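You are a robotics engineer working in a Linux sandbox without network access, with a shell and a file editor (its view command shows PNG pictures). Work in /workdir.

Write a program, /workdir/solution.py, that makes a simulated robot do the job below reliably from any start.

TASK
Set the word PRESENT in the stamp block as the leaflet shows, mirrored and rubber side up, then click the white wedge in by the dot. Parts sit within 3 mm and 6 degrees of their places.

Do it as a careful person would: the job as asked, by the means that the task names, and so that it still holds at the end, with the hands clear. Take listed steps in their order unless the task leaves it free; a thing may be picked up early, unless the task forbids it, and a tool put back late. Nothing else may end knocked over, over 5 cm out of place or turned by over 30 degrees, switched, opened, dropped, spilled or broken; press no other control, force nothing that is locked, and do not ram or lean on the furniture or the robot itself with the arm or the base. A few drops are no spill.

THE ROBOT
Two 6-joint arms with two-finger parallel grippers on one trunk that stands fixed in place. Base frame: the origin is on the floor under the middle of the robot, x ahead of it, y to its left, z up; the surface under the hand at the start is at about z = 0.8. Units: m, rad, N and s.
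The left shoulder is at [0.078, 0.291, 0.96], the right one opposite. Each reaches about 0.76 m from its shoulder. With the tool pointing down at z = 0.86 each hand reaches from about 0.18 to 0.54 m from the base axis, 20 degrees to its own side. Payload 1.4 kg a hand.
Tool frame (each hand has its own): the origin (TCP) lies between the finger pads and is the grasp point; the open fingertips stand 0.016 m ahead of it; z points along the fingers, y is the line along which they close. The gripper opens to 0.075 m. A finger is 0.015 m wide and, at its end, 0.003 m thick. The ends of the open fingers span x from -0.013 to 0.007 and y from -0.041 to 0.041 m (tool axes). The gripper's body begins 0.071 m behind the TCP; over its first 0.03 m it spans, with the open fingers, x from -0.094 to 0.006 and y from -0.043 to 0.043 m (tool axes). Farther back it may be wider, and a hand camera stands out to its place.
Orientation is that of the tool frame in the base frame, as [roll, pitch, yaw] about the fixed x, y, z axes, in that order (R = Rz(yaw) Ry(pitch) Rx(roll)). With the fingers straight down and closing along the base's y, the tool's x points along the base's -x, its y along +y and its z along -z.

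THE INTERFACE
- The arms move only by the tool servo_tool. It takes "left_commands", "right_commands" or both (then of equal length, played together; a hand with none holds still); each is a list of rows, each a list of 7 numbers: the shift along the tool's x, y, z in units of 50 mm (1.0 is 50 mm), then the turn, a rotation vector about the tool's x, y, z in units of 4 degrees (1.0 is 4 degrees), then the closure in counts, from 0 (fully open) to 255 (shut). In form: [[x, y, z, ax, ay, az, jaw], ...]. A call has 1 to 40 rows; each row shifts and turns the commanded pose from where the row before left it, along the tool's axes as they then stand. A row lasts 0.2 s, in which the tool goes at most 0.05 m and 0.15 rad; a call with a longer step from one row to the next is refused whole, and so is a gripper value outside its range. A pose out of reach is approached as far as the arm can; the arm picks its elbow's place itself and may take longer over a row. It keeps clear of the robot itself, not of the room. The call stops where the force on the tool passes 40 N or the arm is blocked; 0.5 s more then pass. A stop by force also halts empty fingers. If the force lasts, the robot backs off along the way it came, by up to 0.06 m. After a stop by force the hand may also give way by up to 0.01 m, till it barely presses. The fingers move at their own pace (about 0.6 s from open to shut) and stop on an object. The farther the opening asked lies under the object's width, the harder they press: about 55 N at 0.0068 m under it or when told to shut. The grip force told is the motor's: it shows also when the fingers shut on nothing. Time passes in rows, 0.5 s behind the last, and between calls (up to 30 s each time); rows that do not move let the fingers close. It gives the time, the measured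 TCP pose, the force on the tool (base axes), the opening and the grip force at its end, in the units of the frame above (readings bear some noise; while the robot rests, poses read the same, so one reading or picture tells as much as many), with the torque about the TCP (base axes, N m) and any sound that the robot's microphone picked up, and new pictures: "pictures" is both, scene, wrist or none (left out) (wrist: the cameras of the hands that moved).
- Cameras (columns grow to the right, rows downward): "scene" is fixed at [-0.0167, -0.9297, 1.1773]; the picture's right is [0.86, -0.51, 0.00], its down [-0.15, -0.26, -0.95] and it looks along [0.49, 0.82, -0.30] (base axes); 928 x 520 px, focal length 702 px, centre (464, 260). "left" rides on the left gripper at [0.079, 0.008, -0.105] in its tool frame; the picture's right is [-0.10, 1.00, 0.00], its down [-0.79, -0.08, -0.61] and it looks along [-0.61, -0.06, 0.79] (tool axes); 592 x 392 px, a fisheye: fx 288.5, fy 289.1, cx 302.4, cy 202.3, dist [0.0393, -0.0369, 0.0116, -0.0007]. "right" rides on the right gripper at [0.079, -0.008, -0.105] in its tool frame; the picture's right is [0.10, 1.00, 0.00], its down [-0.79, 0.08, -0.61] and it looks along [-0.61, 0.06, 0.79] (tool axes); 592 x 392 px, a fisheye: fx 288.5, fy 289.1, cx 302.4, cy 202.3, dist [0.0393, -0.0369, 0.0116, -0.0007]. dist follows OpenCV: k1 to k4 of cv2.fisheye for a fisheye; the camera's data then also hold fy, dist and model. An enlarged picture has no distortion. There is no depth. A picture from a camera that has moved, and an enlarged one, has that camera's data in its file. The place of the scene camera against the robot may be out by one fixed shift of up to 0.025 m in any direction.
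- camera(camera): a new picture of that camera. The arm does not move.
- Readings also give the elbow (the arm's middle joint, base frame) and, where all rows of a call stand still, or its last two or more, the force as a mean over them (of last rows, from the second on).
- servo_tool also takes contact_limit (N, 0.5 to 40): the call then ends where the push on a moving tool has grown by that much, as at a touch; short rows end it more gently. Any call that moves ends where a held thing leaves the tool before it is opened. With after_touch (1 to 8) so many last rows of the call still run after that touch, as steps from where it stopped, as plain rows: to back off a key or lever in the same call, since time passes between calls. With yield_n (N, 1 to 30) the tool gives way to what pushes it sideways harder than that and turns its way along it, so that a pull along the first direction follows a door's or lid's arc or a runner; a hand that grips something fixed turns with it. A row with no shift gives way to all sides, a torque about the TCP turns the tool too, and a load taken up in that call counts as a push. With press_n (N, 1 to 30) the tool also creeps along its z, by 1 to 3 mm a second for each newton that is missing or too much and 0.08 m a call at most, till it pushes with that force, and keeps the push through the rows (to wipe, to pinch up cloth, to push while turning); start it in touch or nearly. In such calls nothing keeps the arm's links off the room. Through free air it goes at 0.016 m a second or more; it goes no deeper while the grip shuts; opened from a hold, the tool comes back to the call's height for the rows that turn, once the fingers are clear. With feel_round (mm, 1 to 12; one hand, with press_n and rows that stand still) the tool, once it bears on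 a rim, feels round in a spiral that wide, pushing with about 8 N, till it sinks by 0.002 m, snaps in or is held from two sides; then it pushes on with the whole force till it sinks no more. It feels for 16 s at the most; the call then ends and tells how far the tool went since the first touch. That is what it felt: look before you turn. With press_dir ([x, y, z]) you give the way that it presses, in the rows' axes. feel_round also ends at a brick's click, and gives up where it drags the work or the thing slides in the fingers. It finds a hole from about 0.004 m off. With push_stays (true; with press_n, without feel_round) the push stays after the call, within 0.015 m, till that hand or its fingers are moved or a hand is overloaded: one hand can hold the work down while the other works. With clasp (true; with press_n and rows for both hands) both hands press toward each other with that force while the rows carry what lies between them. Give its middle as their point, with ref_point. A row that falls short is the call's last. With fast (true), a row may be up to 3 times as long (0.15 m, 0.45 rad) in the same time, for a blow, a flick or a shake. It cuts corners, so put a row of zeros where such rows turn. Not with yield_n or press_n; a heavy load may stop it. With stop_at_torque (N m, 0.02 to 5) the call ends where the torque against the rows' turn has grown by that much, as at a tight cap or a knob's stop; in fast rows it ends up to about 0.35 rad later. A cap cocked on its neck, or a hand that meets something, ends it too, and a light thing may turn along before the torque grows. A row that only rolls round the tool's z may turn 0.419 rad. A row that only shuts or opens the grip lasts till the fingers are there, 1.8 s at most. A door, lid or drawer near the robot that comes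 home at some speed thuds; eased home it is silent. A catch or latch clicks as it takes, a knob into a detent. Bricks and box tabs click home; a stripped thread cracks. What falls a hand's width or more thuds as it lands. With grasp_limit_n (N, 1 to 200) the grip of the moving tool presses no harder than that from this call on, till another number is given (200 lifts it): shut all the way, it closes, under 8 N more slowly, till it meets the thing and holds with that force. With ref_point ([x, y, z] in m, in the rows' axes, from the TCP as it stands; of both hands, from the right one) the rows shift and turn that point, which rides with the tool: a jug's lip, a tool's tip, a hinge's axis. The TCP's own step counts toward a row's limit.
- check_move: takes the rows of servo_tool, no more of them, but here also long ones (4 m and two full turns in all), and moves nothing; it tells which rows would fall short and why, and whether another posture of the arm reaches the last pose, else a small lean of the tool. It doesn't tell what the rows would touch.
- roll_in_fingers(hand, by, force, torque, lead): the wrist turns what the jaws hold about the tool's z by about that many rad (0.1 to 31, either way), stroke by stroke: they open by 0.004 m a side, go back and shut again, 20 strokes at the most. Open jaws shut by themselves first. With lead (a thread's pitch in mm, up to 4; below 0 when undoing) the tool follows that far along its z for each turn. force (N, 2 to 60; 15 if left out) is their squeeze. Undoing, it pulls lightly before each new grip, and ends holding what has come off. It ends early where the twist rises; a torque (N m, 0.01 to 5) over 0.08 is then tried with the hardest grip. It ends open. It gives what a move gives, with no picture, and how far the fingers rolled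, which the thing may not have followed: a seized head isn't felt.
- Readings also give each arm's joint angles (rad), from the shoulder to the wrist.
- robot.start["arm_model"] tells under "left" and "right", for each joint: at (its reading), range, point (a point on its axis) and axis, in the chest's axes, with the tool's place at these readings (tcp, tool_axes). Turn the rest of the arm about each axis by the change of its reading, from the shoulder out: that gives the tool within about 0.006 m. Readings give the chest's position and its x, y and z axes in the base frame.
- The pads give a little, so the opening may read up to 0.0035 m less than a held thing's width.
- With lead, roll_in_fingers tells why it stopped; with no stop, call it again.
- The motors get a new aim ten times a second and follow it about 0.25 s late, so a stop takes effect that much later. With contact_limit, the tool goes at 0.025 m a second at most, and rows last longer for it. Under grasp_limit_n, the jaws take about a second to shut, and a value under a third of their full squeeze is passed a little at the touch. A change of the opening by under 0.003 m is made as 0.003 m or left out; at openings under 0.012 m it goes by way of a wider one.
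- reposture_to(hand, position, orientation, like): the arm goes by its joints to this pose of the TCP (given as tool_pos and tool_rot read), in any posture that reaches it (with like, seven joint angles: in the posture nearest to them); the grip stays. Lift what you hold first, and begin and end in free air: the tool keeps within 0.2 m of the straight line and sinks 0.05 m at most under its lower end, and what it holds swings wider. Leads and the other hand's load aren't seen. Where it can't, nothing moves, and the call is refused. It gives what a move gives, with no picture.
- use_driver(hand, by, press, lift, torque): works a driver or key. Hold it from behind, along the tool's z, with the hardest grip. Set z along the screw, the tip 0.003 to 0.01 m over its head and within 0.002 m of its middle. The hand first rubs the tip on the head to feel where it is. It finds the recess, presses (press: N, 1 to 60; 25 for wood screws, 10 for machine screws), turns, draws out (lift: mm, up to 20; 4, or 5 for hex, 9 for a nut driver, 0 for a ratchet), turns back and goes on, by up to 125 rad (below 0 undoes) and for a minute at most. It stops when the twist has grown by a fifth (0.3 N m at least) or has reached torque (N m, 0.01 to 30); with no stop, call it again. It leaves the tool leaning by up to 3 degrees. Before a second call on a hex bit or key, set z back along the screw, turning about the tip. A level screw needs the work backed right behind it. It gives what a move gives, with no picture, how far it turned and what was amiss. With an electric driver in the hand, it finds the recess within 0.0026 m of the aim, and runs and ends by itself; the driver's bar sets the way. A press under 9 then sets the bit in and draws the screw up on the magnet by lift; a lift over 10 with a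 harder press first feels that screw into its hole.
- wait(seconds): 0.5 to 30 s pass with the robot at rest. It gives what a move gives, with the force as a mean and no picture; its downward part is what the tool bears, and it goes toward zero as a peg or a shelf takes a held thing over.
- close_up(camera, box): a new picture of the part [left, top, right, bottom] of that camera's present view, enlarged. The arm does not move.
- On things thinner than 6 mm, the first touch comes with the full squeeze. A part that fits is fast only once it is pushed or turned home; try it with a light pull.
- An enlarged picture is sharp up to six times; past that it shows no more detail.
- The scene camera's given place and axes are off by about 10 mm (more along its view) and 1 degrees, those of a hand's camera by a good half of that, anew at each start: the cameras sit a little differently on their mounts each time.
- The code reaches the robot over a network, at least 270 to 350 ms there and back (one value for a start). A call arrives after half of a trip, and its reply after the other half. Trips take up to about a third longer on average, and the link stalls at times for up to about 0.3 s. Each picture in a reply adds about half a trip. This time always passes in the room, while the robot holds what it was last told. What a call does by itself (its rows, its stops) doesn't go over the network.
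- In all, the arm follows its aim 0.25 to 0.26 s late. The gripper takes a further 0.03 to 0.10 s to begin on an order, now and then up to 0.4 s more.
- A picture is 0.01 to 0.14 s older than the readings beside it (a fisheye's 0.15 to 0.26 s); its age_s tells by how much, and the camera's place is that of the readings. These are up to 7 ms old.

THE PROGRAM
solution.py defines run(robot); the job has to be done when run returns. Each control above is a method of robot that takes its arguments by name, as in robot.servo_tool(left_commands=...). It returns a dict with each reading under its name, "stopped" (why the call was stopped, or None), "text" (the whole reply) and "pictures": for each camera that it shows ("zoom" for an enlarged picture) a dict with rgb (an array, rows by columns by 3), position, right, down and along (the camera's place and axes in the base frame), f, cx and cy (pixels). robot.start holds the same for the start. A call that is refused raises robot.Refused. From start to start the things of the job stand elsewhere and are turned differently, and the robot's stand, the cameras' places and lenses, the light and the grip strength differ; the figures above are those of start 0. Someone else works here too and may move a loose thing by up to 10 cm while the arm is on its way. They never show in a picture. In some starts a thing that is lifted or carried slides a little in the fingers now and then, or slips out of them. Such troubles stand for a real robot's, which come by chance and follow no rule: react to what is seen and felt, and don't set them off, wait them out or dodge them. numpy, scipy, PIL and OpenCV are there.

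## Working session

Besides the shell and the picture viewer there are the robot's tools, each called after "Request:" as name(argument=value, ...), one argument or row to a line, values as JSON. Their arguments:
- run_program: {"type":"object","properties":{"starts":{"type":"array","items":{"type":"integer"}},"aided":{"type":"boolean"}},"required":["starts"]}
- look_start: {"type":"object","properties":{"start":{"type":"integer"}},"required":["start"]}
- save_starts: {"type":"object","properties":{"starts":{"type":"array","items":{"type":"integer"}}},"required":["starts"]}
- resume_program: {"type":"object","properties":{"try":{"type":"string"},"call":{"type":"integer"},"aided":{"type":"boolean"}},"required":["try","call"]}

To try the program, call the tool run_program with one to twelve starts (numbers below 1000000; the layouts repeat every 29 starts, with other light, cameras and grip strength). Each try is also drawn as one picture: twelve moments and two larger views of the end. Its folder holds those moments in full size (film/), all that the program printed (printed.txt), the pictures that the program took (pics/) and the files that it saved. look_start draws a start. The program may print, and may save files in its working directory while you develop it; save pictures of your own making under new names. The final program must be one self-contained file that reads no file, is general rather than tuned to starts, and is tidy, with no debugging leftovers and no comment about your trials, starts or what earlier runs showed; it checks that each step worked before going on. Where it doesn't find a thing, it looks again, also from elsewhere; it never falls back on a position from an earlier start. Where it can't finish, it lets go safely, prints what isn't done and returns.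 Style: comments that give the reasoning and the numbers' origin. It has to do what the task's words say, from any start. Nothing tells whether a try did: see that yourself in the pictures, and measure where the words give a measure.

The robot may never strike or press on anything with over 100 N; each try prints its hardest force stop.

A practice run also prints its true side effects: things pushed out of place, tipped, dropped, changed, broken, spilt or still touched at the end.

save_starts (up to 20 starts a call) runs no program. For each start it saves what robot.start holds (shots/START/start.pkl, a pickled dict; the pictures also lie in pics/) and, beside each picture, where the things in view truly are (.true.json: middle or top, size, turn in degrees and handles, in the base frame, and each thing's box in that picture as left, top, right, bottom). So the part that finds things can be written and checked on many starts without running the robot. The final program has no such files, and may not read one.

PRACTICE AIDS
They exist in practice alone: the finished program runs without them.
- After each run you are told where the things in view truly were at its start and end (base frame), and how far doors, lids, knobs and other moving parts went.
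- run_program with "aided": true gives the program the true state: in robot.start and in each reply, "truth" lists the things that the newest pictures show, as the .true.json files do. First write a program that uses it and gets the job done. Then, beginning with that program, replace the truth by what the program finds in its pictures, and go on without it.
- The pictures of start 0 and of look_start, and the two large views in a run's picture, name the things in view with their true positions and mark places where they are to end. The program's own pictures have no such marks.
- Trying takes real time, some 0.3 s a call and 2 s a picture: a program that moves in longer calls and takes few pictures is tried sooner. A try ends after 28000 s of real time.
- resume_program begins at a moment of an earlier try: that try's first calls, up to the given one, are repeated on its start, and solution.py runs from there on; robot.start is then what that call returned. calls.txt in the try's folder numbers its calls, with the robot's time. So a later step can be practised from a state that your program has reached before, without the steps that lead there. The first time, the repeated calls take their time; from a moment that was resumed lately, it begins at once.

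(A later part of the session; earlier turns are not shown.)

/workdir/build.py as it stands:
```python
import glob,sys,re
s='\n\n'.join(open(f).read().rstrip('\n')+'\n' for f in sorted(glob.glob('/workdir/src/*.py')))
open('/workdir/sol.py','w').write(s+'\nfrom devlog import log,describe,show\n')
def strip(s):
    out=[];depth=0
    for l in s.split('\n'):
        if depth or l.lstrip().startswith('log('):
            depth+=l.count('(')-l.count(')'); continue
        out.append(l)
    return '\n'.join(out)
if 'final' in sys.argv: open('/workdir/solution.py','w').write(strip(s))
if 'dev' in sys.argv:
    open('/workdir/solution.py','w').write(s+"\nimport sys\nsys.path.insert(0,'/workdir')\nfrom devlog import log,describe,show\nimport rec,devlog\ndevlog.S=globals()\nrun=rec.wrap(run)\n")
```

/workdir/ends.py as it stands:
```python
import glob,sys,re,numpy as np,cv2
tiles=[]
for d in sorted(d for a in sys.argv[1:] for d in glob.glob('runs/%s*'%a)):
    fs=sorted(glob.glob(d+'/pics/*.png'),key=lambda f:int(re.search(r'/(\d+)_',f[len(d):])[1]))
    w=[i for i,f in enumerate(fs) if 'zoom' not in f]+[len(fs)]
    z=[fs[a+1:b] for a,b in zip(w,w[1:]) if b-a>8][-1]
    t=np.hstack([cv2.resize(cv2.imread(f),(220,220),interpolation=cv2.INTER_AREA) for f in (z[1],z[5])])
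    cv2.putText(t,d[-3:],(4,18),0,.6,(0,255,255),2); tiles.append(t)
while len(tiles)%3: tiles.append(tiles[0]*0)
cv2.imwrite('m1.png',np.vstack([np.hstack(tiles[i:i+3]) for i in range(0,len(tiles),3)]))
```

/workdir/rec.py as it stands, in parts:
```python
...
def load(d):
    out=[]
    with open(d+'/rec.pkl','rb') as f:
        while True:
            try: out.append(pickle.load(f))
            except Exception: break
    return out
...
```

View /workdir/m1.png

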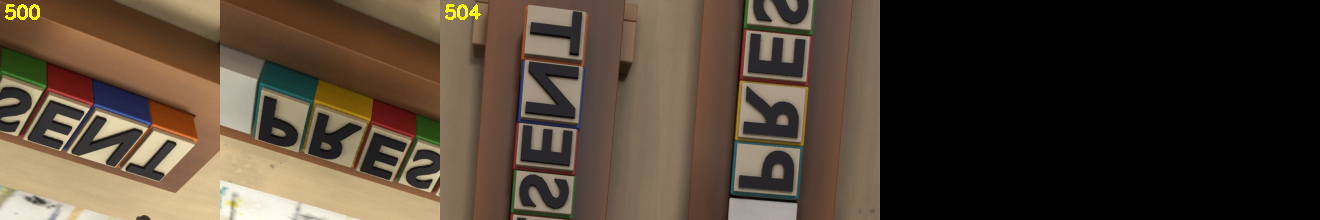

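Request:
run_program(
  starts=[512,513,514,515,516,517,518,519,520,521,522,523],
)

```text
start 512: the program ran to its end; ended at 769 s after 436 calls; force stops 0; side effects: none; picture: runs/031_start512/film.png
truly, at the start (base frame, m): orange letter stamp middle [0.435, -0.139, 0.821], turned 41.0 degrees; blue letter stamp middle [0.49, -0.261, 0.81], turned -31.0 degrees; red letter stamp middle [0.393, -0.086, 0.821], turned 12.0 degrees; green letter stamp middle [0.306, -0.238, 0.812], turned -13.0 degrees; red letter stamp middle [0.488, 0.202, 0.821], turned 111.0 degrees; yellow letter stamp middle [0.388, 0.031, 0.821], turned 171.0 degrees; teal letter stamp middle [0.437, 0.112, 0.821], turned -2.0 degrees; locking wedge middle [0.513, -0.15, 0.816], turned -139.0 degrees; purple letter stamp middle [0.365, 0.18, 0.821], turned -78.0 degrees; stamp leaflet middle [0.44, -0.519, 0.933], turned -93.0 degrees; pink letter stamp middle [0.363, -0.01, 0.821], turned -95.0 degrees; type board middle [0.425, -0.01, 0.808], turned -90.0 degrees; stamp block middle [0.455, -0.01, 0.821], turned -90.0 degrees; gesso jar lid middle [0.588, 0.202, 0.807], turned -90.0 degrees; gesso jar middle [0.638, 0.122, 0.843], turned -90.0 degrees; round brush middle [0.39, -0.785, 0.804], turned 95.0 degrees
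truly, at the end (base frame, m): orange letter stamp middle [0.455, 0.051, 0.835], turned -90.0 degrees; blue letter stamp middle [0.455, 0.031, 0.835], turned -90.0 degrees; red letter stamp middle [0.455, 0.013, 0.835], turned -90.0 degrees; green letter stamp middle [0.455, -0.003, 0.835], turned -90.0 degrees; red letter stamp middle [0.455, -0.018, 0.835], turned -90.0 degrees; yellow letter stamp middle [0.455, -0.036, 0.835], turned -90.0 degrees; teal letter stamp middle [0.455, -0.054, 0.835], turned -90.0 degrees; locking wedge middle [0.455, -0.071, 0.833], turned -90.0 degrees; purple letter stamp middle [0.365, 0.18, 0.821], turned -78.0 degrees; stamp leaflet middle [0.44, -0.519, 0.933], turned -93.0 degrees; pink letter stamp middle [0.363, -0.01, 0.821], turned -95.0 degrees; gesso jar lid middle [0.588, 0.202, 0.807], turned -90.0 degrees; felt pen middle [0.609, -0.273, 0.806], turned -6.0 degrees; type board middle [0.425, -0.01, 0.808], turned -90.0 degrees; stamp block middle [0.455, -0.009, 0.821], turned -90.0 degrees
PRESENT is set, and the wedge has clicked in.

start 513: the program ran to its end; ended at 763 s after 452 calls; force stops 0; side effects: none; picture: runs/031_start513/film.png
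truly, at the start (base frame, m): orange letter stamp middle [0.445, -0.183, 0.821], turned -27.0 degrees; blue letter stamp middle [0.54, -0.268, 0.811], turned 20.0 degrees; red letter stamp middle [0.328, -0.07, 0.821], turned 37.0 degrees; green letter stamp middle [0.381, -0.266, 0.807], turned -46.0 degrees; red letter stamp middle [0.498, 0.18, 0.821], turned -132.0 degrees; yellow letter stamp middle [0.395, 0.058, 0.821], turned 107.0 degrees; teal letter stamp middle [0.439, 0.125, 0.821], turned -127.0 degrees; locking wedge middle [0.506, -0.115, 0.816], turned -13.0 degrees; stamp leaflet middle [0.401, -0.524, 0.933], turned -93.0 degrees; purple letter stamp middle [0.365, 0.18, 0.821], turned -78.0 degrees; pink letter stamp middle [0.363, -0.01, 0.821], turned -95.0 degrees; type board middle [0.425, -0.01, 0.808], turned -90.0 degrees; stamp block middle [0.455, -0.01, 0.821], turned -90.0 degrees; gesso jar lid middle [0.588, 0.202, 0.807], turned -90.0 degrees; gesso jar middle [0.638, 0.122, 0.843], turned -90.0 degrees; round brush middle [0.39, -0.785, 0.804], turned 95.0 degrees
truly, at the end (base frame, m): orange letter stamp middle [0.455, 0.05, 0.835], turned -90.0 degrees; blue letter stamp middle [0.455, 0.03, 0.835], turned 90.0 degrees; red letter stamp middle [0.455, 0.012, 0.835], turned -90.0 degrees; green letter stamp middle [0.455, -0.004, 0.835], turned -90.0 degrees; red letter stamp middle [0.455, -0.019, 0.835], turned -90.0 degrees; yellow letter stamp middle [0.455, -0.037, 0.835], turned -90.0 degrees; teal letter stamp middle [0.455, -0.055, 0.835], turned -90.0 degrees; locking wedge middle [0.455, -0.071, 0.833], turned -90.0 degrees; purple letter stamp middle [0.365, 0.18, 0.821], turned -78.0 degrees; stamp leaflet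 middle [0.401, -0.524, 0.933], turned -93.0 degrees; pink letter stamp middle [0.363, -0.01, 0.821], turned -95.0 degrees; type board middle [0.425, -0.01, 0.808], turned -90.0 degrees; felt pen middle [0.609, -0.273, 0.806], turned -6.0 degrees; gesso jar lid middle [0.588, 0.202, 0.807], turned -90.0 degrees; stamp block middle [0.455, -0.01, 0.821], turned -90.0 degrees
PRESENT is set, and the wedge has clicked in.

start 514: the program ran to its end; ended at 681 s after 406 calls; force stops 0; side effects: none; picture: runs/031_start514/film.png
truly, at the start (base frame, m): orange letter stamp middle [0.382, -0.089, 0.821], turned -169.0 degrees; blue letter stamp middle [0.504, -0.214, 0.821], turned 119.0 degrees; red letter stamp middle [0.299, -0.05, 0.808], turned -170.0 degrees; green letter stamp middle [0.344, -0.215, 0.821], turned -2.0 degrees; red letter stamp middle [0.459, 0.218, 0.821], turned -64.0 degrees; yellow letter stamp middle [0.339, 0.08, 0.821], turned -141.0 degrees; teal letter stamp middle [0.419, 0.114, 0.821], turned -26.0 degrees; locking wedge middle [0.538, -0.139, 0.812], turned 6.0 degrees; felt pen middle [0.609, -0.273, 0.806], turned -6.0 degrees; felt pen cap middle [0.616, -0.22, 0.806], turned -6.0 degrees; purple letter stamp middle [0.365, 0.18, 0.821], turned -78.0 degrees; bottom masking tape strip middle [0.709, -0.283, 0.81], its own corners [[0.697, -0.191, 0.81], [0.699, -0.375, 0.81], [0.722, -0.375, 0.81], [0.719, -0.191, 0.81]], 100% lying open; stamp leaflet middle [0.402, -0.501, 0.933], turned -81.0 degrees; crumpled paper towel middle [0.633, -0.509, 0.818], its own corners [[0.614, -0.477, 0.804], [0.605, -0.525, 0.809], [0.67, -0.519, 0.804], [0.673, -0.489, 0.824]], 41% lying open; pink letter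 stamp middle [0.363, -0.01, 0.821], turned -95.0 degrees; stamp block middle [0.455, -0.01, 0.821], turned -90.0 degrees
truly, at the end (base frame, m): orange letter stamp middle [0.454, 0.05, 0.835], turned -90.0 degrees; blue letter stamp middle [0.455, 0.031, 0.835], turned -90.0 degrees; red letter stamp middle [0.455, 0.012, 0.835], turned -90.0 degrees; green letter stamp middle [0.455, -0.003, 0.835], turned -90.0 degrees; red letter stamp middle [0.455, -0.019, 0.835], turned -90.0 degrees; yellow letter stamp middle [0.455, -0.036, 0.835], turned -90.0 degrees; teal letter stamp middle [0.455, -0.054, 0.835], turned -90.0 degrees; locking wedge middle [0.455, -0.071, 0.833], turned 90.0 degrees; stamp leaflet middle [0.402, -0.501, 0.933], turned -81.0 degrees; purple letter stamp middle [0.365, 0.18, 0.821], turned -78.0 degrees; pink letter stamp middle [0.363, -0.01, 0.821], turned -95.0 degrees; type board middle [0.425, -0.01, 0.808], turned -90.0 degrees; felt pen middle [0.609, -0.273, 0.806], turned -6.0 degrees; stamp block middle [0.455, -0.01, 0.821], turned -90.0 degrees; gesso jar lid middle [0.588, 0.202, 0.807], turned -90.0 degrees
PRESENT is set, and the wedge has clicked in.

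start 515: the program ran to its end; ended at 7324 s after 3859 calls; force stops 0; side effects: none; picture: runs/031_start515/film.png
truly, at the start (base frame, m): orange letter stamp middle [0.478, -0.057, 0.821], turned -46.0 degrees; blue letter stamp middle [0.579, -0.154, 0.812], turned -83.0 degrees; red letter stamp middle [0.4, 0.043, 0.821], turned -130.0 degrees; green letter stamp middle [0.438, -0.104, 0.821], turned 102.0 degrees; red letter stamp middle [0.557, 0.35, 0.811], turned -173.0 degrees; yellow letter stamp middle [0.391, 0.125, 0.821], turned -180.0 degrees; teal letter stamp middle [0.47, 0.225, 0.821], turned -97.0 degrees; locking wedge middle [0.544, -0.066, 0.816], turned 50.0 degrees; stamp leaflet middle [0.497, -0.4, 0.933], turned -86.0 degrees; purple letter stamp middle [0.415, 0.28, 0.821], turned -78.0 degrees; pink letter stamp middle [0.413, 0.09, 0.821], turned -95.0 degrees; type board middle [0.475, 0.09, 0.808], turned -90.0 degrees; stamp block middle [0.505, 0.09, 0.821], turned -90.0 degrees; felt pen middle [0.659, -0.173, 0.806], turned -6.0 degrees; gesso jar lid middle [0.638, 0.302, 0.807], turned -90.0 degrees; crumpled paper towel middle [0.683, -0.409, 0.818], its own corners [[0.664, -0.377, 0.804], [0.655, -0.425, 0.809], [0.72, -0.419, 0.804], [0.723, -0.389, 0.824]], 41% lying open
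truly, at the end (base frame, m): orange letter stamp middle [0.504, 0.103, 0.818], turned 39.0 degrees; blue letter stamp middle [0.579, -0.154, 0.812], turned -83.0 degrees; red letter stamp middle [0.423, 0.168, 0.821], turned -126.0 degrees; green letter stamp middle [0.471, 0.023, 0.821], turned 106.0 degrees; red letter stamp middle [0.56, 0.469, 0.811], turned -176.0 degrees; yellow letter stamp middle [0.408, 0.248, 0.821], turned -176.0 degrees; teal letter stamp middle [0.481, 0.354, 0.821], turned -93.0 degrees; locking wedge middle [0.573, 0.068, 0.816], turned 54.0 degrees; purple letter stamp middle [0.422, 0.405, 0.821], turned -74.0 degrees; stamp leaflet middle [0.497, -0.4, 0.933], turned -86.0 degrees; pink letter stamp middle [0.433, 0.215, 0.821], turned -91.0 degrees; type board middle [0.494, 0.222, 0.808], turned -86.0 degrees; stamp block middle [0.525, 0.225, 0.821], turned -86.0 degrees
Not done: the T is not as it was. Not in place: T, N, E, S, E, R, P, wedge.

start 516: the program ran to its end; ended at 795 s after 446 calls; force stops 0; side effects: none; picture: runs/031_start516/film.png
truly, at the start (base frame, m): orange letter stamp middle [0.509, -0.204, 0.821], turned 40.0 degrees; blue letter stamp middle [0.538, -0.252, 0.821], turned -155.0 degrees; red letter stamp middle [0.464, -0.118, 0.821], turned 123.0 degrees; green letter stamp middle [0.43, -0.238, 0.821], turned -8.0 degrees; red letter stamp middle [0.607, 0.133, 0.821], turned -89.0 degrees; yellow letter stamp middle [0.445, -0.023, 0.821], turned 102.0 degrees; teal letter stamp middle [0.511, 0.109, 0.821], turned -136.0 degrees; locking wedge middle [0.561, -0.207, 0.816], turned 175.0 degrees; purple letter stamp middle [0.465, 0.13, 0.821], turned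 -78.0 degrees; stamp leaflet middle [0.532, -0.548, 0.933], turned -91.0 degrees; pink letter stamp middle [0.463, -0.06, 0.821], turned -95.0 degrees; type board middle [0.525, -0.06, 0.808], turned -90.0 degrees; stamp block middle [0.555, -0.06, 0.821], turned -90.0 degrees
truly, at the end (base frame, m): orange letter stamp middle [0.556, 0.001, 0.835], turned -90.0 degrees; blue letter stamp middle [0.555, -0.019, 0.835], turned 90.0 degrees; red letter stamp middle [0.555, -0.037, 0.835], turned -90.0 degrees; green letter stamp middle [0.555, -0.053, 0.835], turned -90.0 degrees; red letter stamp middle [0.555, -0.068, 0.835], turned -90.0 degrees; yellow letter stamp middle [0.555, -0.086, 0.835], turned -90.0 degrees; teal letter stamp middle [0.555, -0.104, 0.835], turned -90.0 degrees; locking wedge middle [0.555, -0.121, 0.833], turned -90.0 degrees; purple letter stamp middle [0.465, 0.131, 0.821], turned -78.0 degrees; stamp leaflet middle [0.532, -0.548, 0.933], turned -91.0 degrees; pink letter stamp middle [0.463, -0.059, 0.821], turned -95.0 degrees
PRESENT is set, and the wedge has clicked in.

start 517: the program ran to its end; ended at 670 s after 397 calls; force stops 0; side effects: none; picture: runs/031_start517/film.png
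truly, at the start (base frame, m): orange letter stamp middle [0.47, -0.145, 0.821], turned -82.0 degrees; blue letter stamp middle [0.574, -0.171, 0.821], turned 179.0 degrees; red letter stamp middle [0.384, -0.106, 0.821], turned 148.0 degrees; green letter stamp middle [0.342, -0.218, 0.811], turned -75.0 degrees; red letter stamp middle [0.473, 0.234, 0.812], turned 178.0 degrees; yellow letter stamp middle [0.447, 0.039, 0.821], turned -77.0 degrees; teal letter stamp middle [0.478, 0.153, 0.821], turned 17.0 degrees; locking wedge middle [0.518, -0.126, 0.816], turned 103.0 degrees; stamp leaflet middle [0.475, -0.486, 0.933], turned -99.0 degrees; purple letter stamp middle [0.415, 0.18, 0.821], turned -78.0 degrees; pink letter stamp middle [0.413, -0.01, 0.821], turned -95.0 degrees; type board middle [0.475, -0.01, 0.808], turned -90.0 degrees; stamp block middle [0.505, -0.01, 0.821], turned -90.0 degrees; crumpled paper towel middle [0.683, -0.509, 0.818], its own corners [[0.664, -0.477, 0.804], [0.655, -0.525, 0.809], [0.72, -0.519, 0.804], [0.723, -0.489, 0.824]], 41% lying open
truly, at the end (base frame, m): orange letter stamp middle [0.506, 0.05, 0.835], turned -90.0 degrees; blue letter stamp middle [0.506, 0.031, 0.835], turned -90.0 degrees; red letter stamp middle [0.505, 0.012, 0.835], turned -90.0 degrees; green letter stamp middle [0.505, -0.003, 0.835], turned -90.0 degrees; red letter stamp middle [0.505, -0.019, 0.835], turned -90.0 degrees; yellow letter stamp middle [0.505, -0.036, 0.835], turned -90.0 degrees; teal letter stamp middle [0.505, -0.054, 0.835], turned -90.0 degrees; locking wedge middle [0.505, -0.071, 0.833], turned -90.0 degrees; stamp leaflet middle [0.475, -0.486, 0.933], turned -99.0 degrees; purple letter stamp middle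 [0.415, 0.18, 0.821], turned -78.0 degrees; pink letter stamp middle [0.413, -0.01, 0.821], turned -95.0 degrees
truly, parts that move: journal cover turns from 0 (shut) to 180 (open) degrees: 180 at the start, 180 to 180 on the way, 180 at the end
PRESENT is set, and the wedge has clicked in.

start 518: the program ran to its end; ended at 731 s after 428 calls; force stops 0; side effects: none; picture: runs/031_start518/film.png
truly, at the start (base frame, m): orange letter stamp middle [0.484, -0.229, 0.821], turned -135.0 degrees; blue letter stamp middle [0.545, -0.311, 0.81], turned 100.0 degrees; red letter stamp middle [0.421, -0.167, 0.821], turned -69.0 degrees; green letter stamp middle [0.402, -0.278, 0.821], turned 29.0 degrees; red letter stamp middle [0.536, 0.092, 0.821], turned 147.0 degrees; yellow letter stamp middle [0.373, 0.018, 0.821], turned -149.0 degrees; teal letter stamp middle [0.47, 0.075, 0.821], turned -97.0 degrees; locking wedge middle [0.51, -0.184, 0.816], turned -166.0 degrees; stamp leaflet middle [0.492, -0.54, 0.933], turned -88.0 degrees; purple letter stamp middle [0.415, 0.13, 0.821], turned -78.0 degrees; gesso jar lid middle [0.638, 0.152, 0.807], turned -90.0 degrees; pink letter stamp middle [0.413, -0.06, 0.821], turned -95.0 degrees
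truly, at the end (base frame, m): orange letter stamp middle [0.506, 0.0, 0.835], turned -90.0 degrees; blue letter stamp middle [0.506, -0.019, 0.835], turned -90.0 degrees; red letter stamp middle [0.506, -0.038, 0.835], turned -90.0 degrees; green letter stamp middle [0.506, -0.053, 0.835], turned -90.0 degrees; red letter stamp middle [0.505, -0.069, 0.835], turned -90.0 degrees; yellow letter stamp middle [0.505, -0.086, 0.835], turned -90.0 degrees; teal letter stamp middle [0.506, -0.105, 0.835], turned -90.0 degrees; locking wedge middle [0.506, -0.121, 0.833], turned -90.0 degrees; purple letter stamp middle [0.415, 0.13, 0.821], turned -78.0 degrees; stamp leaflet middle [0.492, -0.54, 0.933], turned -88.0 degrees; pink letter stamp middle [0.413, -0.06, 0.821], turned -95.0 degrees; type board middle [0.475, -0.06, 0.808], turned -90.0 degrees; stamp block middle [0.505, -0.06, 0.821], turned -90.0 degrees
PRESENT is set, and the wedge has clicked in.

start 519: the program ran to its end; ended at 621 s after 376 calls; force stops 0; side effects: none; picture: runs/031_start519/film.png
truly, at the start (base frame, m): orange letter stamp middle [0.509, -0.097, 0.821], turned 80.0 degrees; blue letter stamp middle [0.548, -0.147, 0.821], turned 151.0 degrees; red letter stamp middle [0.453, 0.002, 0.821], turned -122.0 degrees; green letter stamp middle [0.443, -0.149, 0.821], turned -150.0 degrees; red letter stamp middle [0.557, 0.248, 0.821], turned -17.0 degrees; yellow letter stamp middle [0.428, 0.087, 0.821], turned -156.0 degrees; teal letter stamp middle [0.526, 0.18, 0.821], turned 15.0 degrees; locking wedge middle [0.593, -0.016, 0.811], turned 12.0 degrees; stamp leaflet middle [0.478, -0.44, 0.933], turned -84.0 degrees; purple letter stamp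 middle [0.415, 0.23, 0.821], turned -78.0 degrees; pink letter stamp middle [0.413, 0.04, 0.821], turned -95.0 degrees; type board middle [0.475, 0.04, 0.808], turned -90.0 degrees; stamp block middle [0.505, 0.04, 0.821], turned -90.0 degrees; felt pen middle [0.659, -0.223, 0.806], turned -6.0 degrees; felt pen cap middle [0.666, -0.17, 0.806], turned -6.0 degrees; crumpled paper towel middle [0.683, -0.459, 0.818], its own corners [[0.664, -0.427, 0.804], [0.655, -0.475, 0.809], [0.72, -0.469, 0.804], [0.723, -0.439, 0.824]], 41% lying open
truly, at the end (base frame, m): orange letter stamp middle [0.505, 0.1, 0.835], turned -90.0 degrees; blue letter stamp middle [0.505, 0.081, 0.835], turned 90.0 degrees; red letter stamp middle [0.504, 0.062, 0.835], turned -90.0 degrees; green letter stamp middle [0.505, 0.047, 0.835], turned -90.0 degrees; red letter stamp middle [0.505, 0.031, 0.835], turned -90.0 degrees; yellow letter stamp middle [0.505, 0.014, 0.835], turned -90.0 degrees; teal letter stamp middle [0.505, -0.004, 0.835], turned -90.0 degrees; locking wedge middle [0.505, -0.021, 0.833], turned -90.0 degrees; purple letter stamp middle [0.415, 0.23, 0.821], turned -78.0 degrees; stamp leaflet middle [0.478, -0.44, 0.933], turned -84.0 degrees; pink letter stamp middle [0.413, 0.04, 0.821], turned -95.0 degrees; type board middle [0.475, 0.04, 0.808], turned -90.0 degrees; stamp block middle [0.505, 0.041, 0.821], turned -90.0 degrees
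PRESENT is set, and the wedge has clicked in.

start 520: the program ran to its end; ended at 598 s after 365 calls; force stops 0; side effects: none; picture: runs/031_start520/film.png
truly, at the start (base frame, m): orange letter stamp middle [0.494, -0.264, 0.821], turned 175.0 degrees; blue letter stamp middle [0.468, -0.354, 0.812], turned -4.0 degrees; red letter stamp middle [0.388, -0.174, 0.821], turned 28.0 degrees; green letter stamp middle [0.378, -0.305, 0.821], turned 97.0 degrees; red letter stamp middle [0.511, 0.048, 0.821], turned 53.0 degrees; yellow letter stamp middle [0.385, -0.074, 0.821], turned 172.0 degrees; teal letter stamp middle [0.452, -0.01, 0.821], turned -61.0 degrees; locking wedge middle [0.513, -0.226, 0.816], turned 146.0 degrees; pink letter stamp middle [0.413, -0.11, 0.821], turned -95.0 degrees; type board middle [0.475, -0.11, 0.808], turned -90.0 degrees; stamp block middle [0.505, -0.11, 0.821], turned -90.0 degrees; purple letter stamp middle [0.415, 0.08, 0.821], turned -78.0 degrees; stamp leaflet middle [0.502, -0.598, 0.933], turned -88.0 degrees; felt pen cap middle [0.666, -0.32, 0.806], turned -6.0 degrees; index card middle [0.6, 0.51, 0.801], turned -88.0 degrees; felt pen middle [0.659, -0.373, 0.806], turned -6.0 degrees
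truly, at the end (base frame, m): orange letter stamp middle [0.505, -0.05, 0.835], turned -90.0 degrees; blue letter stamp middle [0.505, -0.069, 0.835], turned 90.0 degrees; red letter stamp middle [0.505, -0.088, 0.835], turned -90.0 degrees; green letter stamp middle [0.505, -0.103, 0.835], turned -90.0 degrees; red letter stamp middle [0.505, -0.119, 0.835], turned -90.0 degrees; yellow letter stamp middle [0.505, -0.136, 0.835], turned -90.0 degrees; teal letter stamp middle [0.505, -0.155, 0.835], turned -90.0 degrees; locking wedge middle [0.505, -0.171, 0.833], turned -90.0 degrees; pink letter stamp middle [0.413, -0.11, 0.821], turned -95.0 degrees; purple letter stamp middle [0.415, 0.08, 0.821], turned -78.0 degrees; type board middle [0.475, -0.11, 0.808], turned -90.0 degrees; stamp leaflet middle [0.502, -0.598, 0.933], turned -88.0 degrees; stamp block middle [0.505, -0.11, 0.821], turned -90.0 degrees
PRESENT is set, and the wedge has clicked in.

start 521: the program ran to its end; ended at 659 s after 386 calls; force stops 0; side effects: none; picture: runs/031_start521/film.png
truly, at the start (base frame, m): orange letter stamp middle [0.493, -0.064, 0.821], turned -90.0 degrees; blue letter stamp middle [0.559, -0.136, 0.821], turned 52.0 degrees; red letter stamp middle [0.405, -0.031, 0.821], turned -59.0 degrees; green letter stamp middle [0.451, -0.094, 0.821], turned -23.0 degrees; red letter stamp middle [0.541, 0.235, 0.821], turned -165.0 degrees; yellow letter stamp middle [0.398, 0.193, 0.821], turned -153.0 degrees; teal letter stamp middle [0.501, 0.216, 0.821], turned 171.0 degrees; locking wedge middle [0.549, -0.06, 0.816], turned 42.0 degrees; felt pen middle [0.659, -0.173, 0.806], turned -6.0 degrees; felt pen cap middle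 [0.666, -0.12, 0.806], turned -6.0 degrees; purple letter stamp middle [0.415, 0.28, 0.821], turned -78.0 degrees; stamp leaflet middle [0.416, -0.422, 0.933], turned -89.0 degrees; bottom masking tape strip middle [0.759, -0.183, 0.81], its own corners [[0.747, -0.091, 0.81], [0.749, -0.275, 0.81], [0.772, -0.275, 0.81], [0.769, -0.091, 0.81]], 100% lying open; pink letter stamp middle [0.413, 0.09, 0.821], turned -95.0 degrees; stamp block middle [0.505, 0.09, 0.821], turned -90.0 degrees; crumpled paper towel middle [0.683, -0.409, 0.818], its own corners [[0.664, -0.377, 0.804], [0.655, -0.425, 0.809], [0.72, -0.419, 0.804], [0.723, -0.389, 0.824]], 41% lying open
truly, at the end (base frame, m): orange letter stamp middle [0.504, 0.15, 0.835], turned -90.0 degrees; blue letter stamp middle [0.504, 0.131, 0.835], turned 90.0 degrees; red letter stamp middle [0.505, 0.112, 0.835], turned -90.0 degrees; green letter stamp middle [0.505, 0.097, 0.835], turned -90.0 degrees; red letter stamp middle [0.505, 0.081, 0.835], turned -90.0 degrees; yellow letter stamp middle [0.505, 0.064, 0.835], turned -90.0 degrees; teal letter stamp middle [0.505, 0.046, 0.835], turned -90.0 degrees; locking wedge middle [0.505, 0.029, 0.833], turned 90.0 degrees; stamp leaflet middle [0.416, -0.422, 0.933], turned -89.0 degrees; purple letter stamp middle [0.415, 0.28, 0.821], turned -78.0 degrees; pink letter stamp middle [0.413, 0.09, 0.821], turned -95.0 degrees; type board middle [0.475, 0.09, 0.808], turned -90.0 degrees; stamp block middle [0.505, 0.09, 0.821], turned -90.0 degrees
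PRESENT is set, and the wedge has clicked in.

start 522: the program ran to its end; ended at 786 s after 451 calls; force stops 0; side effects: none; picture: runs/031_start522/film.png
truly, at the start (base frame, m): orange letter stamp middle [0.482, -0.13, 0.821], turned 176.0 degrees; blue letter stamp middle [0.534, -0.204, 0.816], turned 43.0 degrees; red letter stamp middle [0.408, -0.021, 0.821], turned 11.0 degrees; green letter stamp middle [0.41, -0.218, 0.811], turned 17.0 degrees; red letter stamp middle [0.563, 0.217, 0.821], turned 88.0 degrees; yellow letter stamp middle [0.422, 0.089, 0.821], turned -71.0 degrees; teal letter stamp middle [0.47, 0.175, 0.821], turned -97.0 degrees; locking wedge middle [0.549, -0.081, 0.816], turned -162.0 degrees; stamp leaflet middle [0.48, -0.461, 0.933], turned -98.0 degrees; pink letter stamp middle [0.413, 0.04, 0.821], turned -95.0 degrees; felt pen middle [0.659, -0.223, 0.806], turned -6.0 degrees; purple letter stamp middle [0.415, 0.23, 0.821], turned -78.0 degrees; type board middle [0.475, 0.04, 0.808], turned -90.0 degrees; felt pen cap middle [0.666, -0.17, 0.806], turned -6.0 degrees; stamp block middle [0.505, 0.04, 0.821], turned -90.0 degrees; crumpled paper towel middle [0.683, -0.459, 0.818], its own corners [[0.664, -0.427, 0.804], [0.655, -0.475, 0.809], [0.72, -0.469, 0.804], [0.723, -0.439, 0.824]], 41% lying open
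truly, at the end (base frame, m): orange letter stamp middle [0.504, 0.1, 0.835], turned -90.0 degrees; blue letter stamp middle [0.505, 0.081, 0.835], turned -90.0 degrees; red letter stamp middle [0.504, 0.062, 0.835], turned -90.0 degrees; green letter stamp middle [0.505, 0.047, 0.835], turned -90.0 degrees; red letter stamp middle [0.504, 0.031, 0.835], turned -90.0 degrees; yellow letter stamp middle [0.505, 0.014, 0.835], turned -90.0 degrees; teal letter stamp middle [0.505, -0.004, 0.835], turned -90.0 degrees; locking wedge middle [0.505, -0.021, 0.833], turned -90.0 degrees; purple letter stamp middle [0.415, 0.23, 0.821], turned -78.0 degrees; stamp leaflet middle [0.48, -0.461, 0.933], turned -98.0 degrees; pink letter stamp middle [0.413, 0.04, 0.821], turned -95.0 degrees; type board middle [0.475, 0.04, 0.808], turned -90.0 degrees; stamp block middle [0.505, 0.041, 0.821], turned -90.0 degrees
PRESENT is set, and the wedge has clicked in.

start 523: the program ran to its end; ended at 611 s after 375 calls; force stops 0; side effects: none; picture: runs/031_start523/film.png
truly, at the start (base frame, m): orange letter stamp middle [0.451, -0.181, 0.821], turned -172.0 degrees; blue letter stamp middle [0.578, -0.277, 0.821], turned -116.0 degrees; red letter stamp middle [0.385, -0.104, 0.821], turned -167.0 degrees; green letter stamp middle [0.35, -0.328, 0.812], turned 126.0 degrees; red letter stamp middle [0.507, 0.122, 0.821], turned -78.0 degrees; yellow letter stamp middle [0.435, -0.005, 0.821], turned 60.0 degrees; teal letter stamp middle [0.455, 0.038, 0.821], turned -82.0 degrees; locking wedge middle [0.597, -0.205, 0.81], turned -2.0 degrees; purple letter stamp middle [0.415, 0.13, 0.821], turned -78.0 degrees; stamp leaflet middle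 [0.484, -0.567, 0.933], turned -92.0 degrees; pink letter stamp middle [0.413, -0.06, 0.821], turned -95.0 degrees; type board middle [0.475, -0.06, 0.808], turned -90.0 degrees; stamp block middle [0.505, -0.06, 0.821], turned -90.0 degrees; gesso jar lid middle [0.638, 0.152, 0.807], turned -90.0 degrees
truly, at the end (base frame, m): orange letter stamp middle [0.506, 0.0, 0.835], turned -90.0 degrees; blue letter stamp middle [0.506, -0.019, 0.835], turned 90.0 degrees; red letter stamp middle [0.506, -0.038, 0.835], turned -90.0 degrees; green letter stamp middle [0.505, -0.053, 0.835], turned -90.0 degrees; red letter stamp middle [0.506, -0.069, 0.835], turned -90.0 degrees; yellow letter stamp middle [0.505, -0.086, 0.835], turned -90.0 degrees; teal letter stamp middle [0.506, -0.104, 0.835], turned -90.0 degrees; locking wedge middle [0.505, -0.121, 0.833], turned 90.0 degrees; purple letter stamp middle [0.415, 0.13, 0.821], turned -78.0 degrees; stamp leaflet middle [0.484, -0.567, 0.933], turned -92.0 degrees; pink letter stamp middle [0.413, -0.06, 0.821], turned -95.0 degrees; type board middle [0.475, -0.06, 0.808], turned -90.0 degrees; stamp block middle [0.505, -0.06, 0.821], turned -90.0 degrees
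truly, parts that move: journal cover turns from 0 (shut) to 180 (open) degrees: 180 at the start, 180 to 180 on the way, 180 at the end
PRESENT is set, and the wedge has clicked in.
```

```bash
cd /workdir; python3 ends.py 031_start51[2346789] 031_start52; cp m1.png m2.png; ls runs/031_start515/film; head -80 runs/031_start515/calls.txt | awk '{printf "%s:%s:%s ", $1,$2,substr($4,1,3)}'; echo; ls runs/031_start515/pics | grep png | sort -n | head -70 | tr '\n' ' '
```

```text
00_0s.png
01_121s.png
02_324s.png
03_765s.png
04_1175s.png
05_1787s.png
06_2706s.png
07_3331s.png
08_4100s.png
09_5048s.png
10_6209s.png
11_7324s.png
1:1.0:rep 2:3.7:ser 3:4.8:rep 4:8.9:ser 5:10.4:ser 6:10.8:cam 7:12.4:ser 8:12.8:cam 9:16.6:ser 10:17.0:cam 11:17.8:cam 12:30.6:ser 13:31.1:cam 14:33.6:clo 15:35.3:clo 16:36.3:clo 17:40.4:ser 18:40.8:cam 19:47.9:ser 20:48.3:cam 21:50.5:clo 22:56.9:ser 23:57.3:cam 24:57.9:clo 25:60.0:ser 26:61.7:ser 27:62.1:cam 28:62.7:clo 29:64.6:ser 30:65.9:ser 31:67.3:ser 32:69.3:ser 33:69.7:cam 34:70.4:clo 35:75.0:ser 36:75.4:cam 37:76.2:clo 38:79.2:ser 39:81.7:ser 40:82.1:cam 41:82.9:clo 42:85.9:ser 43:86.3:cam 44:87.2:clo 45:90.6:ser 46:92.9:ser 47:95.0:ser 48:95.3:cam 49:96.3:clo 50:99.6:ser 51:100.9:ser 52:103.0:ser 53:103.5:cam 54:104.4:clo 55:106.6:rep 56:109.1:ser 57:109.6:cam 58:110.4:clo 59:114.3:ser 60:114.7:cam 61:115.5:clo 62:121.0:ser 63:121.5:cam 64:122.3:clo 65:125.4:ser 66:126.0:cam 67:127.0:clo 68:131.6:ser 69:132.0:cam 70:132.9:clo 71:137.1:ser 72:137.5:cam 73:138.3:clo 74:142.8:ser 75:143.2:cam 76:144.0:clo 77:147.1:ser 78:147.5:cam 79:148.7:clo 80:150.3:clo 
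000_left.png 000_right.png 000_scene.png 007_left.png 009_right.png 012_left.png 013_right.png 016_left.png 017_zoom.png 018_zoom.png 019_zoom.png 022_left.png 025_left.png 026_zoom.png 029_left.png 030_zoom.png 033_left.png 035_zoom.png 041_left.png 042_zoom.png 045_left.png 046_zoom.png 050_left.png 051_zoom.png 053_left.png 054_zoom.png 060_left.png 061_zoom.png 066_left.png 067_zoom.png 071_left.png 072_zoom.png 075_left.png 076_zoom.png 079_left.png 080_zoom.png 082_left.png 083_zoom.png 086_left.png 087_zoom.png 089_left.png 090_zoom.png 093_left.png 094_zoom.png 096_left.png 097_zoom.png 098_zoom.png 100_zoom.png 101_zoom.png 102_zoom.png 105_left.png 107_left.png 108_zoom.png 109_zoom.png 110_zoom.png 113_left.png 114_zoom.png 115_zoom.png 116_zoom.png 117_zoom.png 118_zoom.png 121_left.png 122_zoom.png 123_zoom.png 124_zoom.png 125_zoom.png 126_zoom.png 127_zoom.png 130_left.png 131_zoom.png 
```

View /workdir/runs/031_start515/film.png

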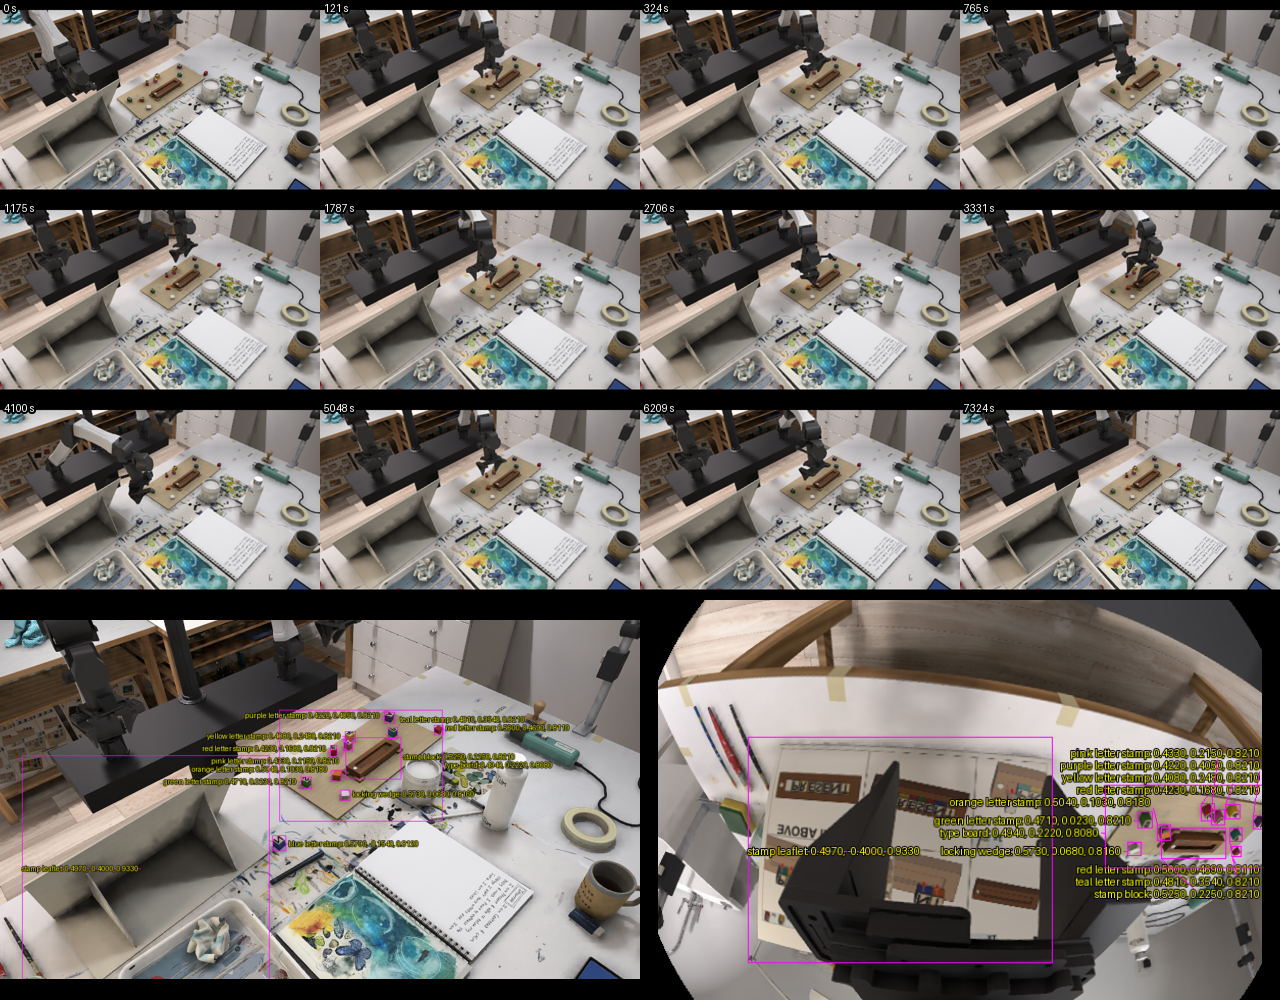

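```bash
cd /workdir; cat > mm.py <<'E'
import sys,cv2,json,numpy as np
d='runs/031_start515/pics/'; t=[]
for n in sys.argv[1:]:
    i=cv2.resize(cv2.imread(d+n+'.png'),(444,294),interpolation=cv2.INTER_AREA); cv2.putText(i,n,(4,18),0,.6,(0,255,255),2); t.append(i)
    j=json.load(open(d+n+'.json')); print(n,np.round(j['position'],3),np.round(j['along'],2))
while len(t)%3: t.append(t[0]*0)
cv2.imwrite('m1.png',np.vstack([np.hstack(t[i:i+3]) for i in range(0,len(t),3)]))
E
python3 mm.py 012_left 041_left 045_left 050_left 053_left 060_left 066_left 071_left 075_left; sed -n 35,62p runs/031_start515/calls.txt | cut -c1-100 | tr '\n' ';'
```

```text
012_left [0.247 0.168 1.088] [ 0.64 -0.36 -0.68]
041_left [0.406 0.031 0.942] [ 0.52 -0.65 -0.55]
045_left [0.518 0.238 0.951] [-0.09 -0.89 -0.44]
050_left [0.517 0.239 0.932] [-0.08 -0.88 -0.46]
053_left [0.518 0.238 0.92 ] [-0.09 -0.88 -0.46]
060_left [0.517 0.246 0.917] [-0.07 -0.88 -0.48]
066_left [0.514 0.271 0.956] [-0.07 -0.85 -0.53]
071_left [0.54  0.18  0.992] [-0.39 -0.55 -0.73]
075_left [0.495 0.08  1.009] [-0.12 -0.08 -0.99]
35 75.0 s servo_tool;36 75.4 s camera;37 76.2 s close_up;38 79.2 s servo_tool;39 81.7 s servo_tool;40 82.1 s camera;41 82.9 s close_up;42 85.9 s servo_tool;43 86.3 s camera;44 87.2 s close_up;45 90.6 s servo_tool;46 92.9 s servo_tool;47 95.0 s servo_tool;48 95.3 s camera;49 96.3 s close_up;50 99.6 s servo_tool;51 100.9 s servo_tool;52 103.0 s servo_tool;53 103.5 s camera;54 104.4 s close_up;55 106.6 s reposture_to;56 109.1 s servo_tool;57 109.6 s camera;58 110.4 s close_up;59 114.3 s servo_tool;60 114.7 s camera;61 115.5 s close_up;62 121.0 s servo_tool;
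```

View /workdir/m1.png

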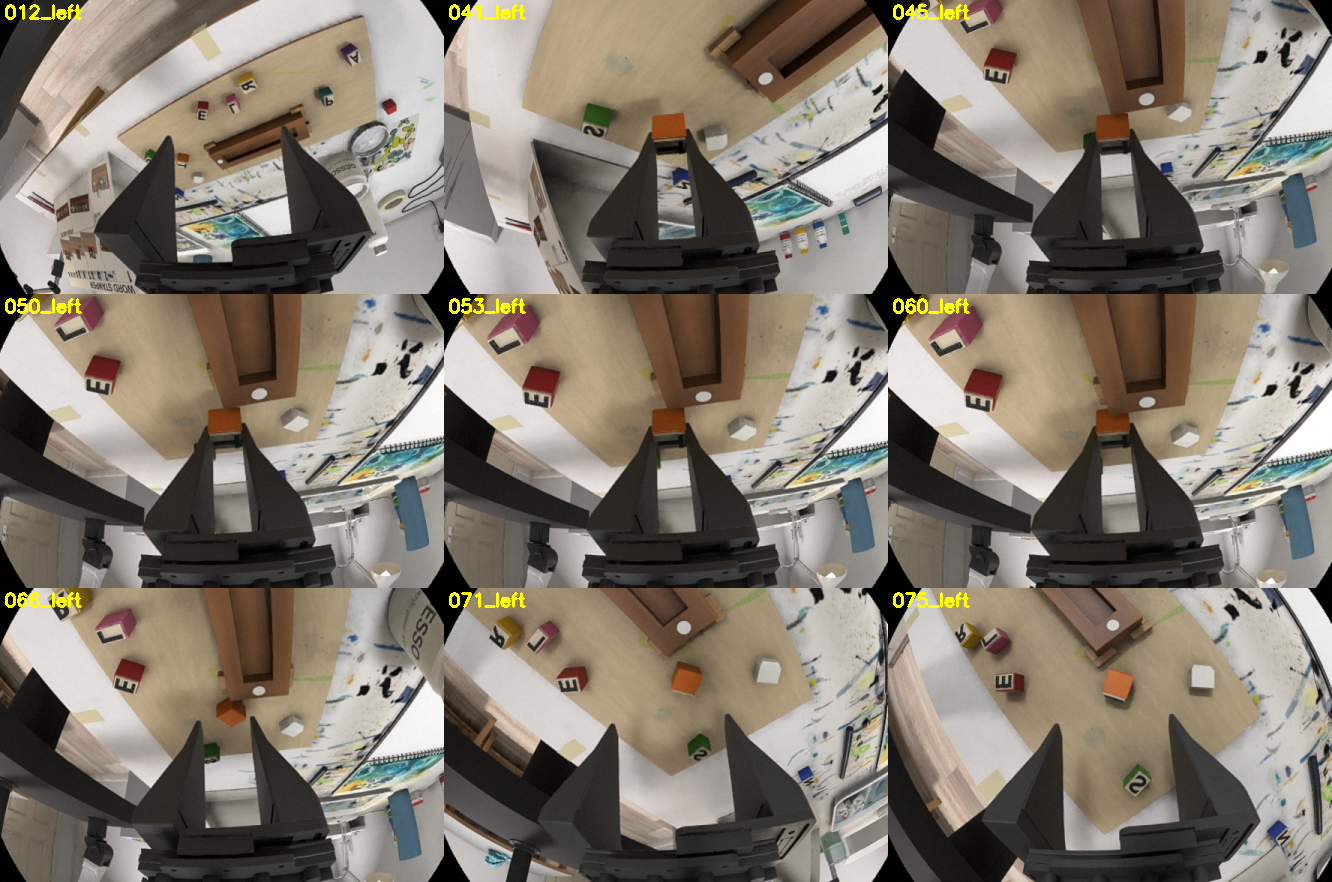

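```bash
cd /workdir; grep -n LIMIT rec.py; sed -i 's/^LIMIT *= *2000/LIMIT=92/' rec.py; grep -n LIMIT rec.py; python3 build.py dev
```

```text
3:NOW=[0,0.]; TRUE={}; LIMIT=[2000]
37:            if NOW[1]>LIMIT[0]: raise RuntimeError('dev time limit')
3:NOW=[0,0.]; TRUE={}; LIMIT=[2000]
37:            if NOW[1]>LIMIT[0]: raise RuntimeError('dev time limit')
```

```bash
cd /workdir; sed -i 's/LIMIT=\[2000\]/LIMIT=[88]/' rec.py; grep -n "LIMIT=" rec.py
```

```text
3:NOW=[0,0.]; TRUE={}; LIMIT=[88]
```

```bash
cd /workdir && ls -la solution.py final_030.py sol_030.py && cp solution.py sol_dev_032.py && grep -n "LIMIT" solution.py | head
```

```text
-rw-r--r-- 1 agent agent 126537 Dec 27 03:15 final_030.py
-rw-r--r-- 1 agent agent 129109 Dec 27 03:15 sol_030.py
-rw-r--r-- 1 agent agent 129205 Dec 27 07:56 solution.py
```

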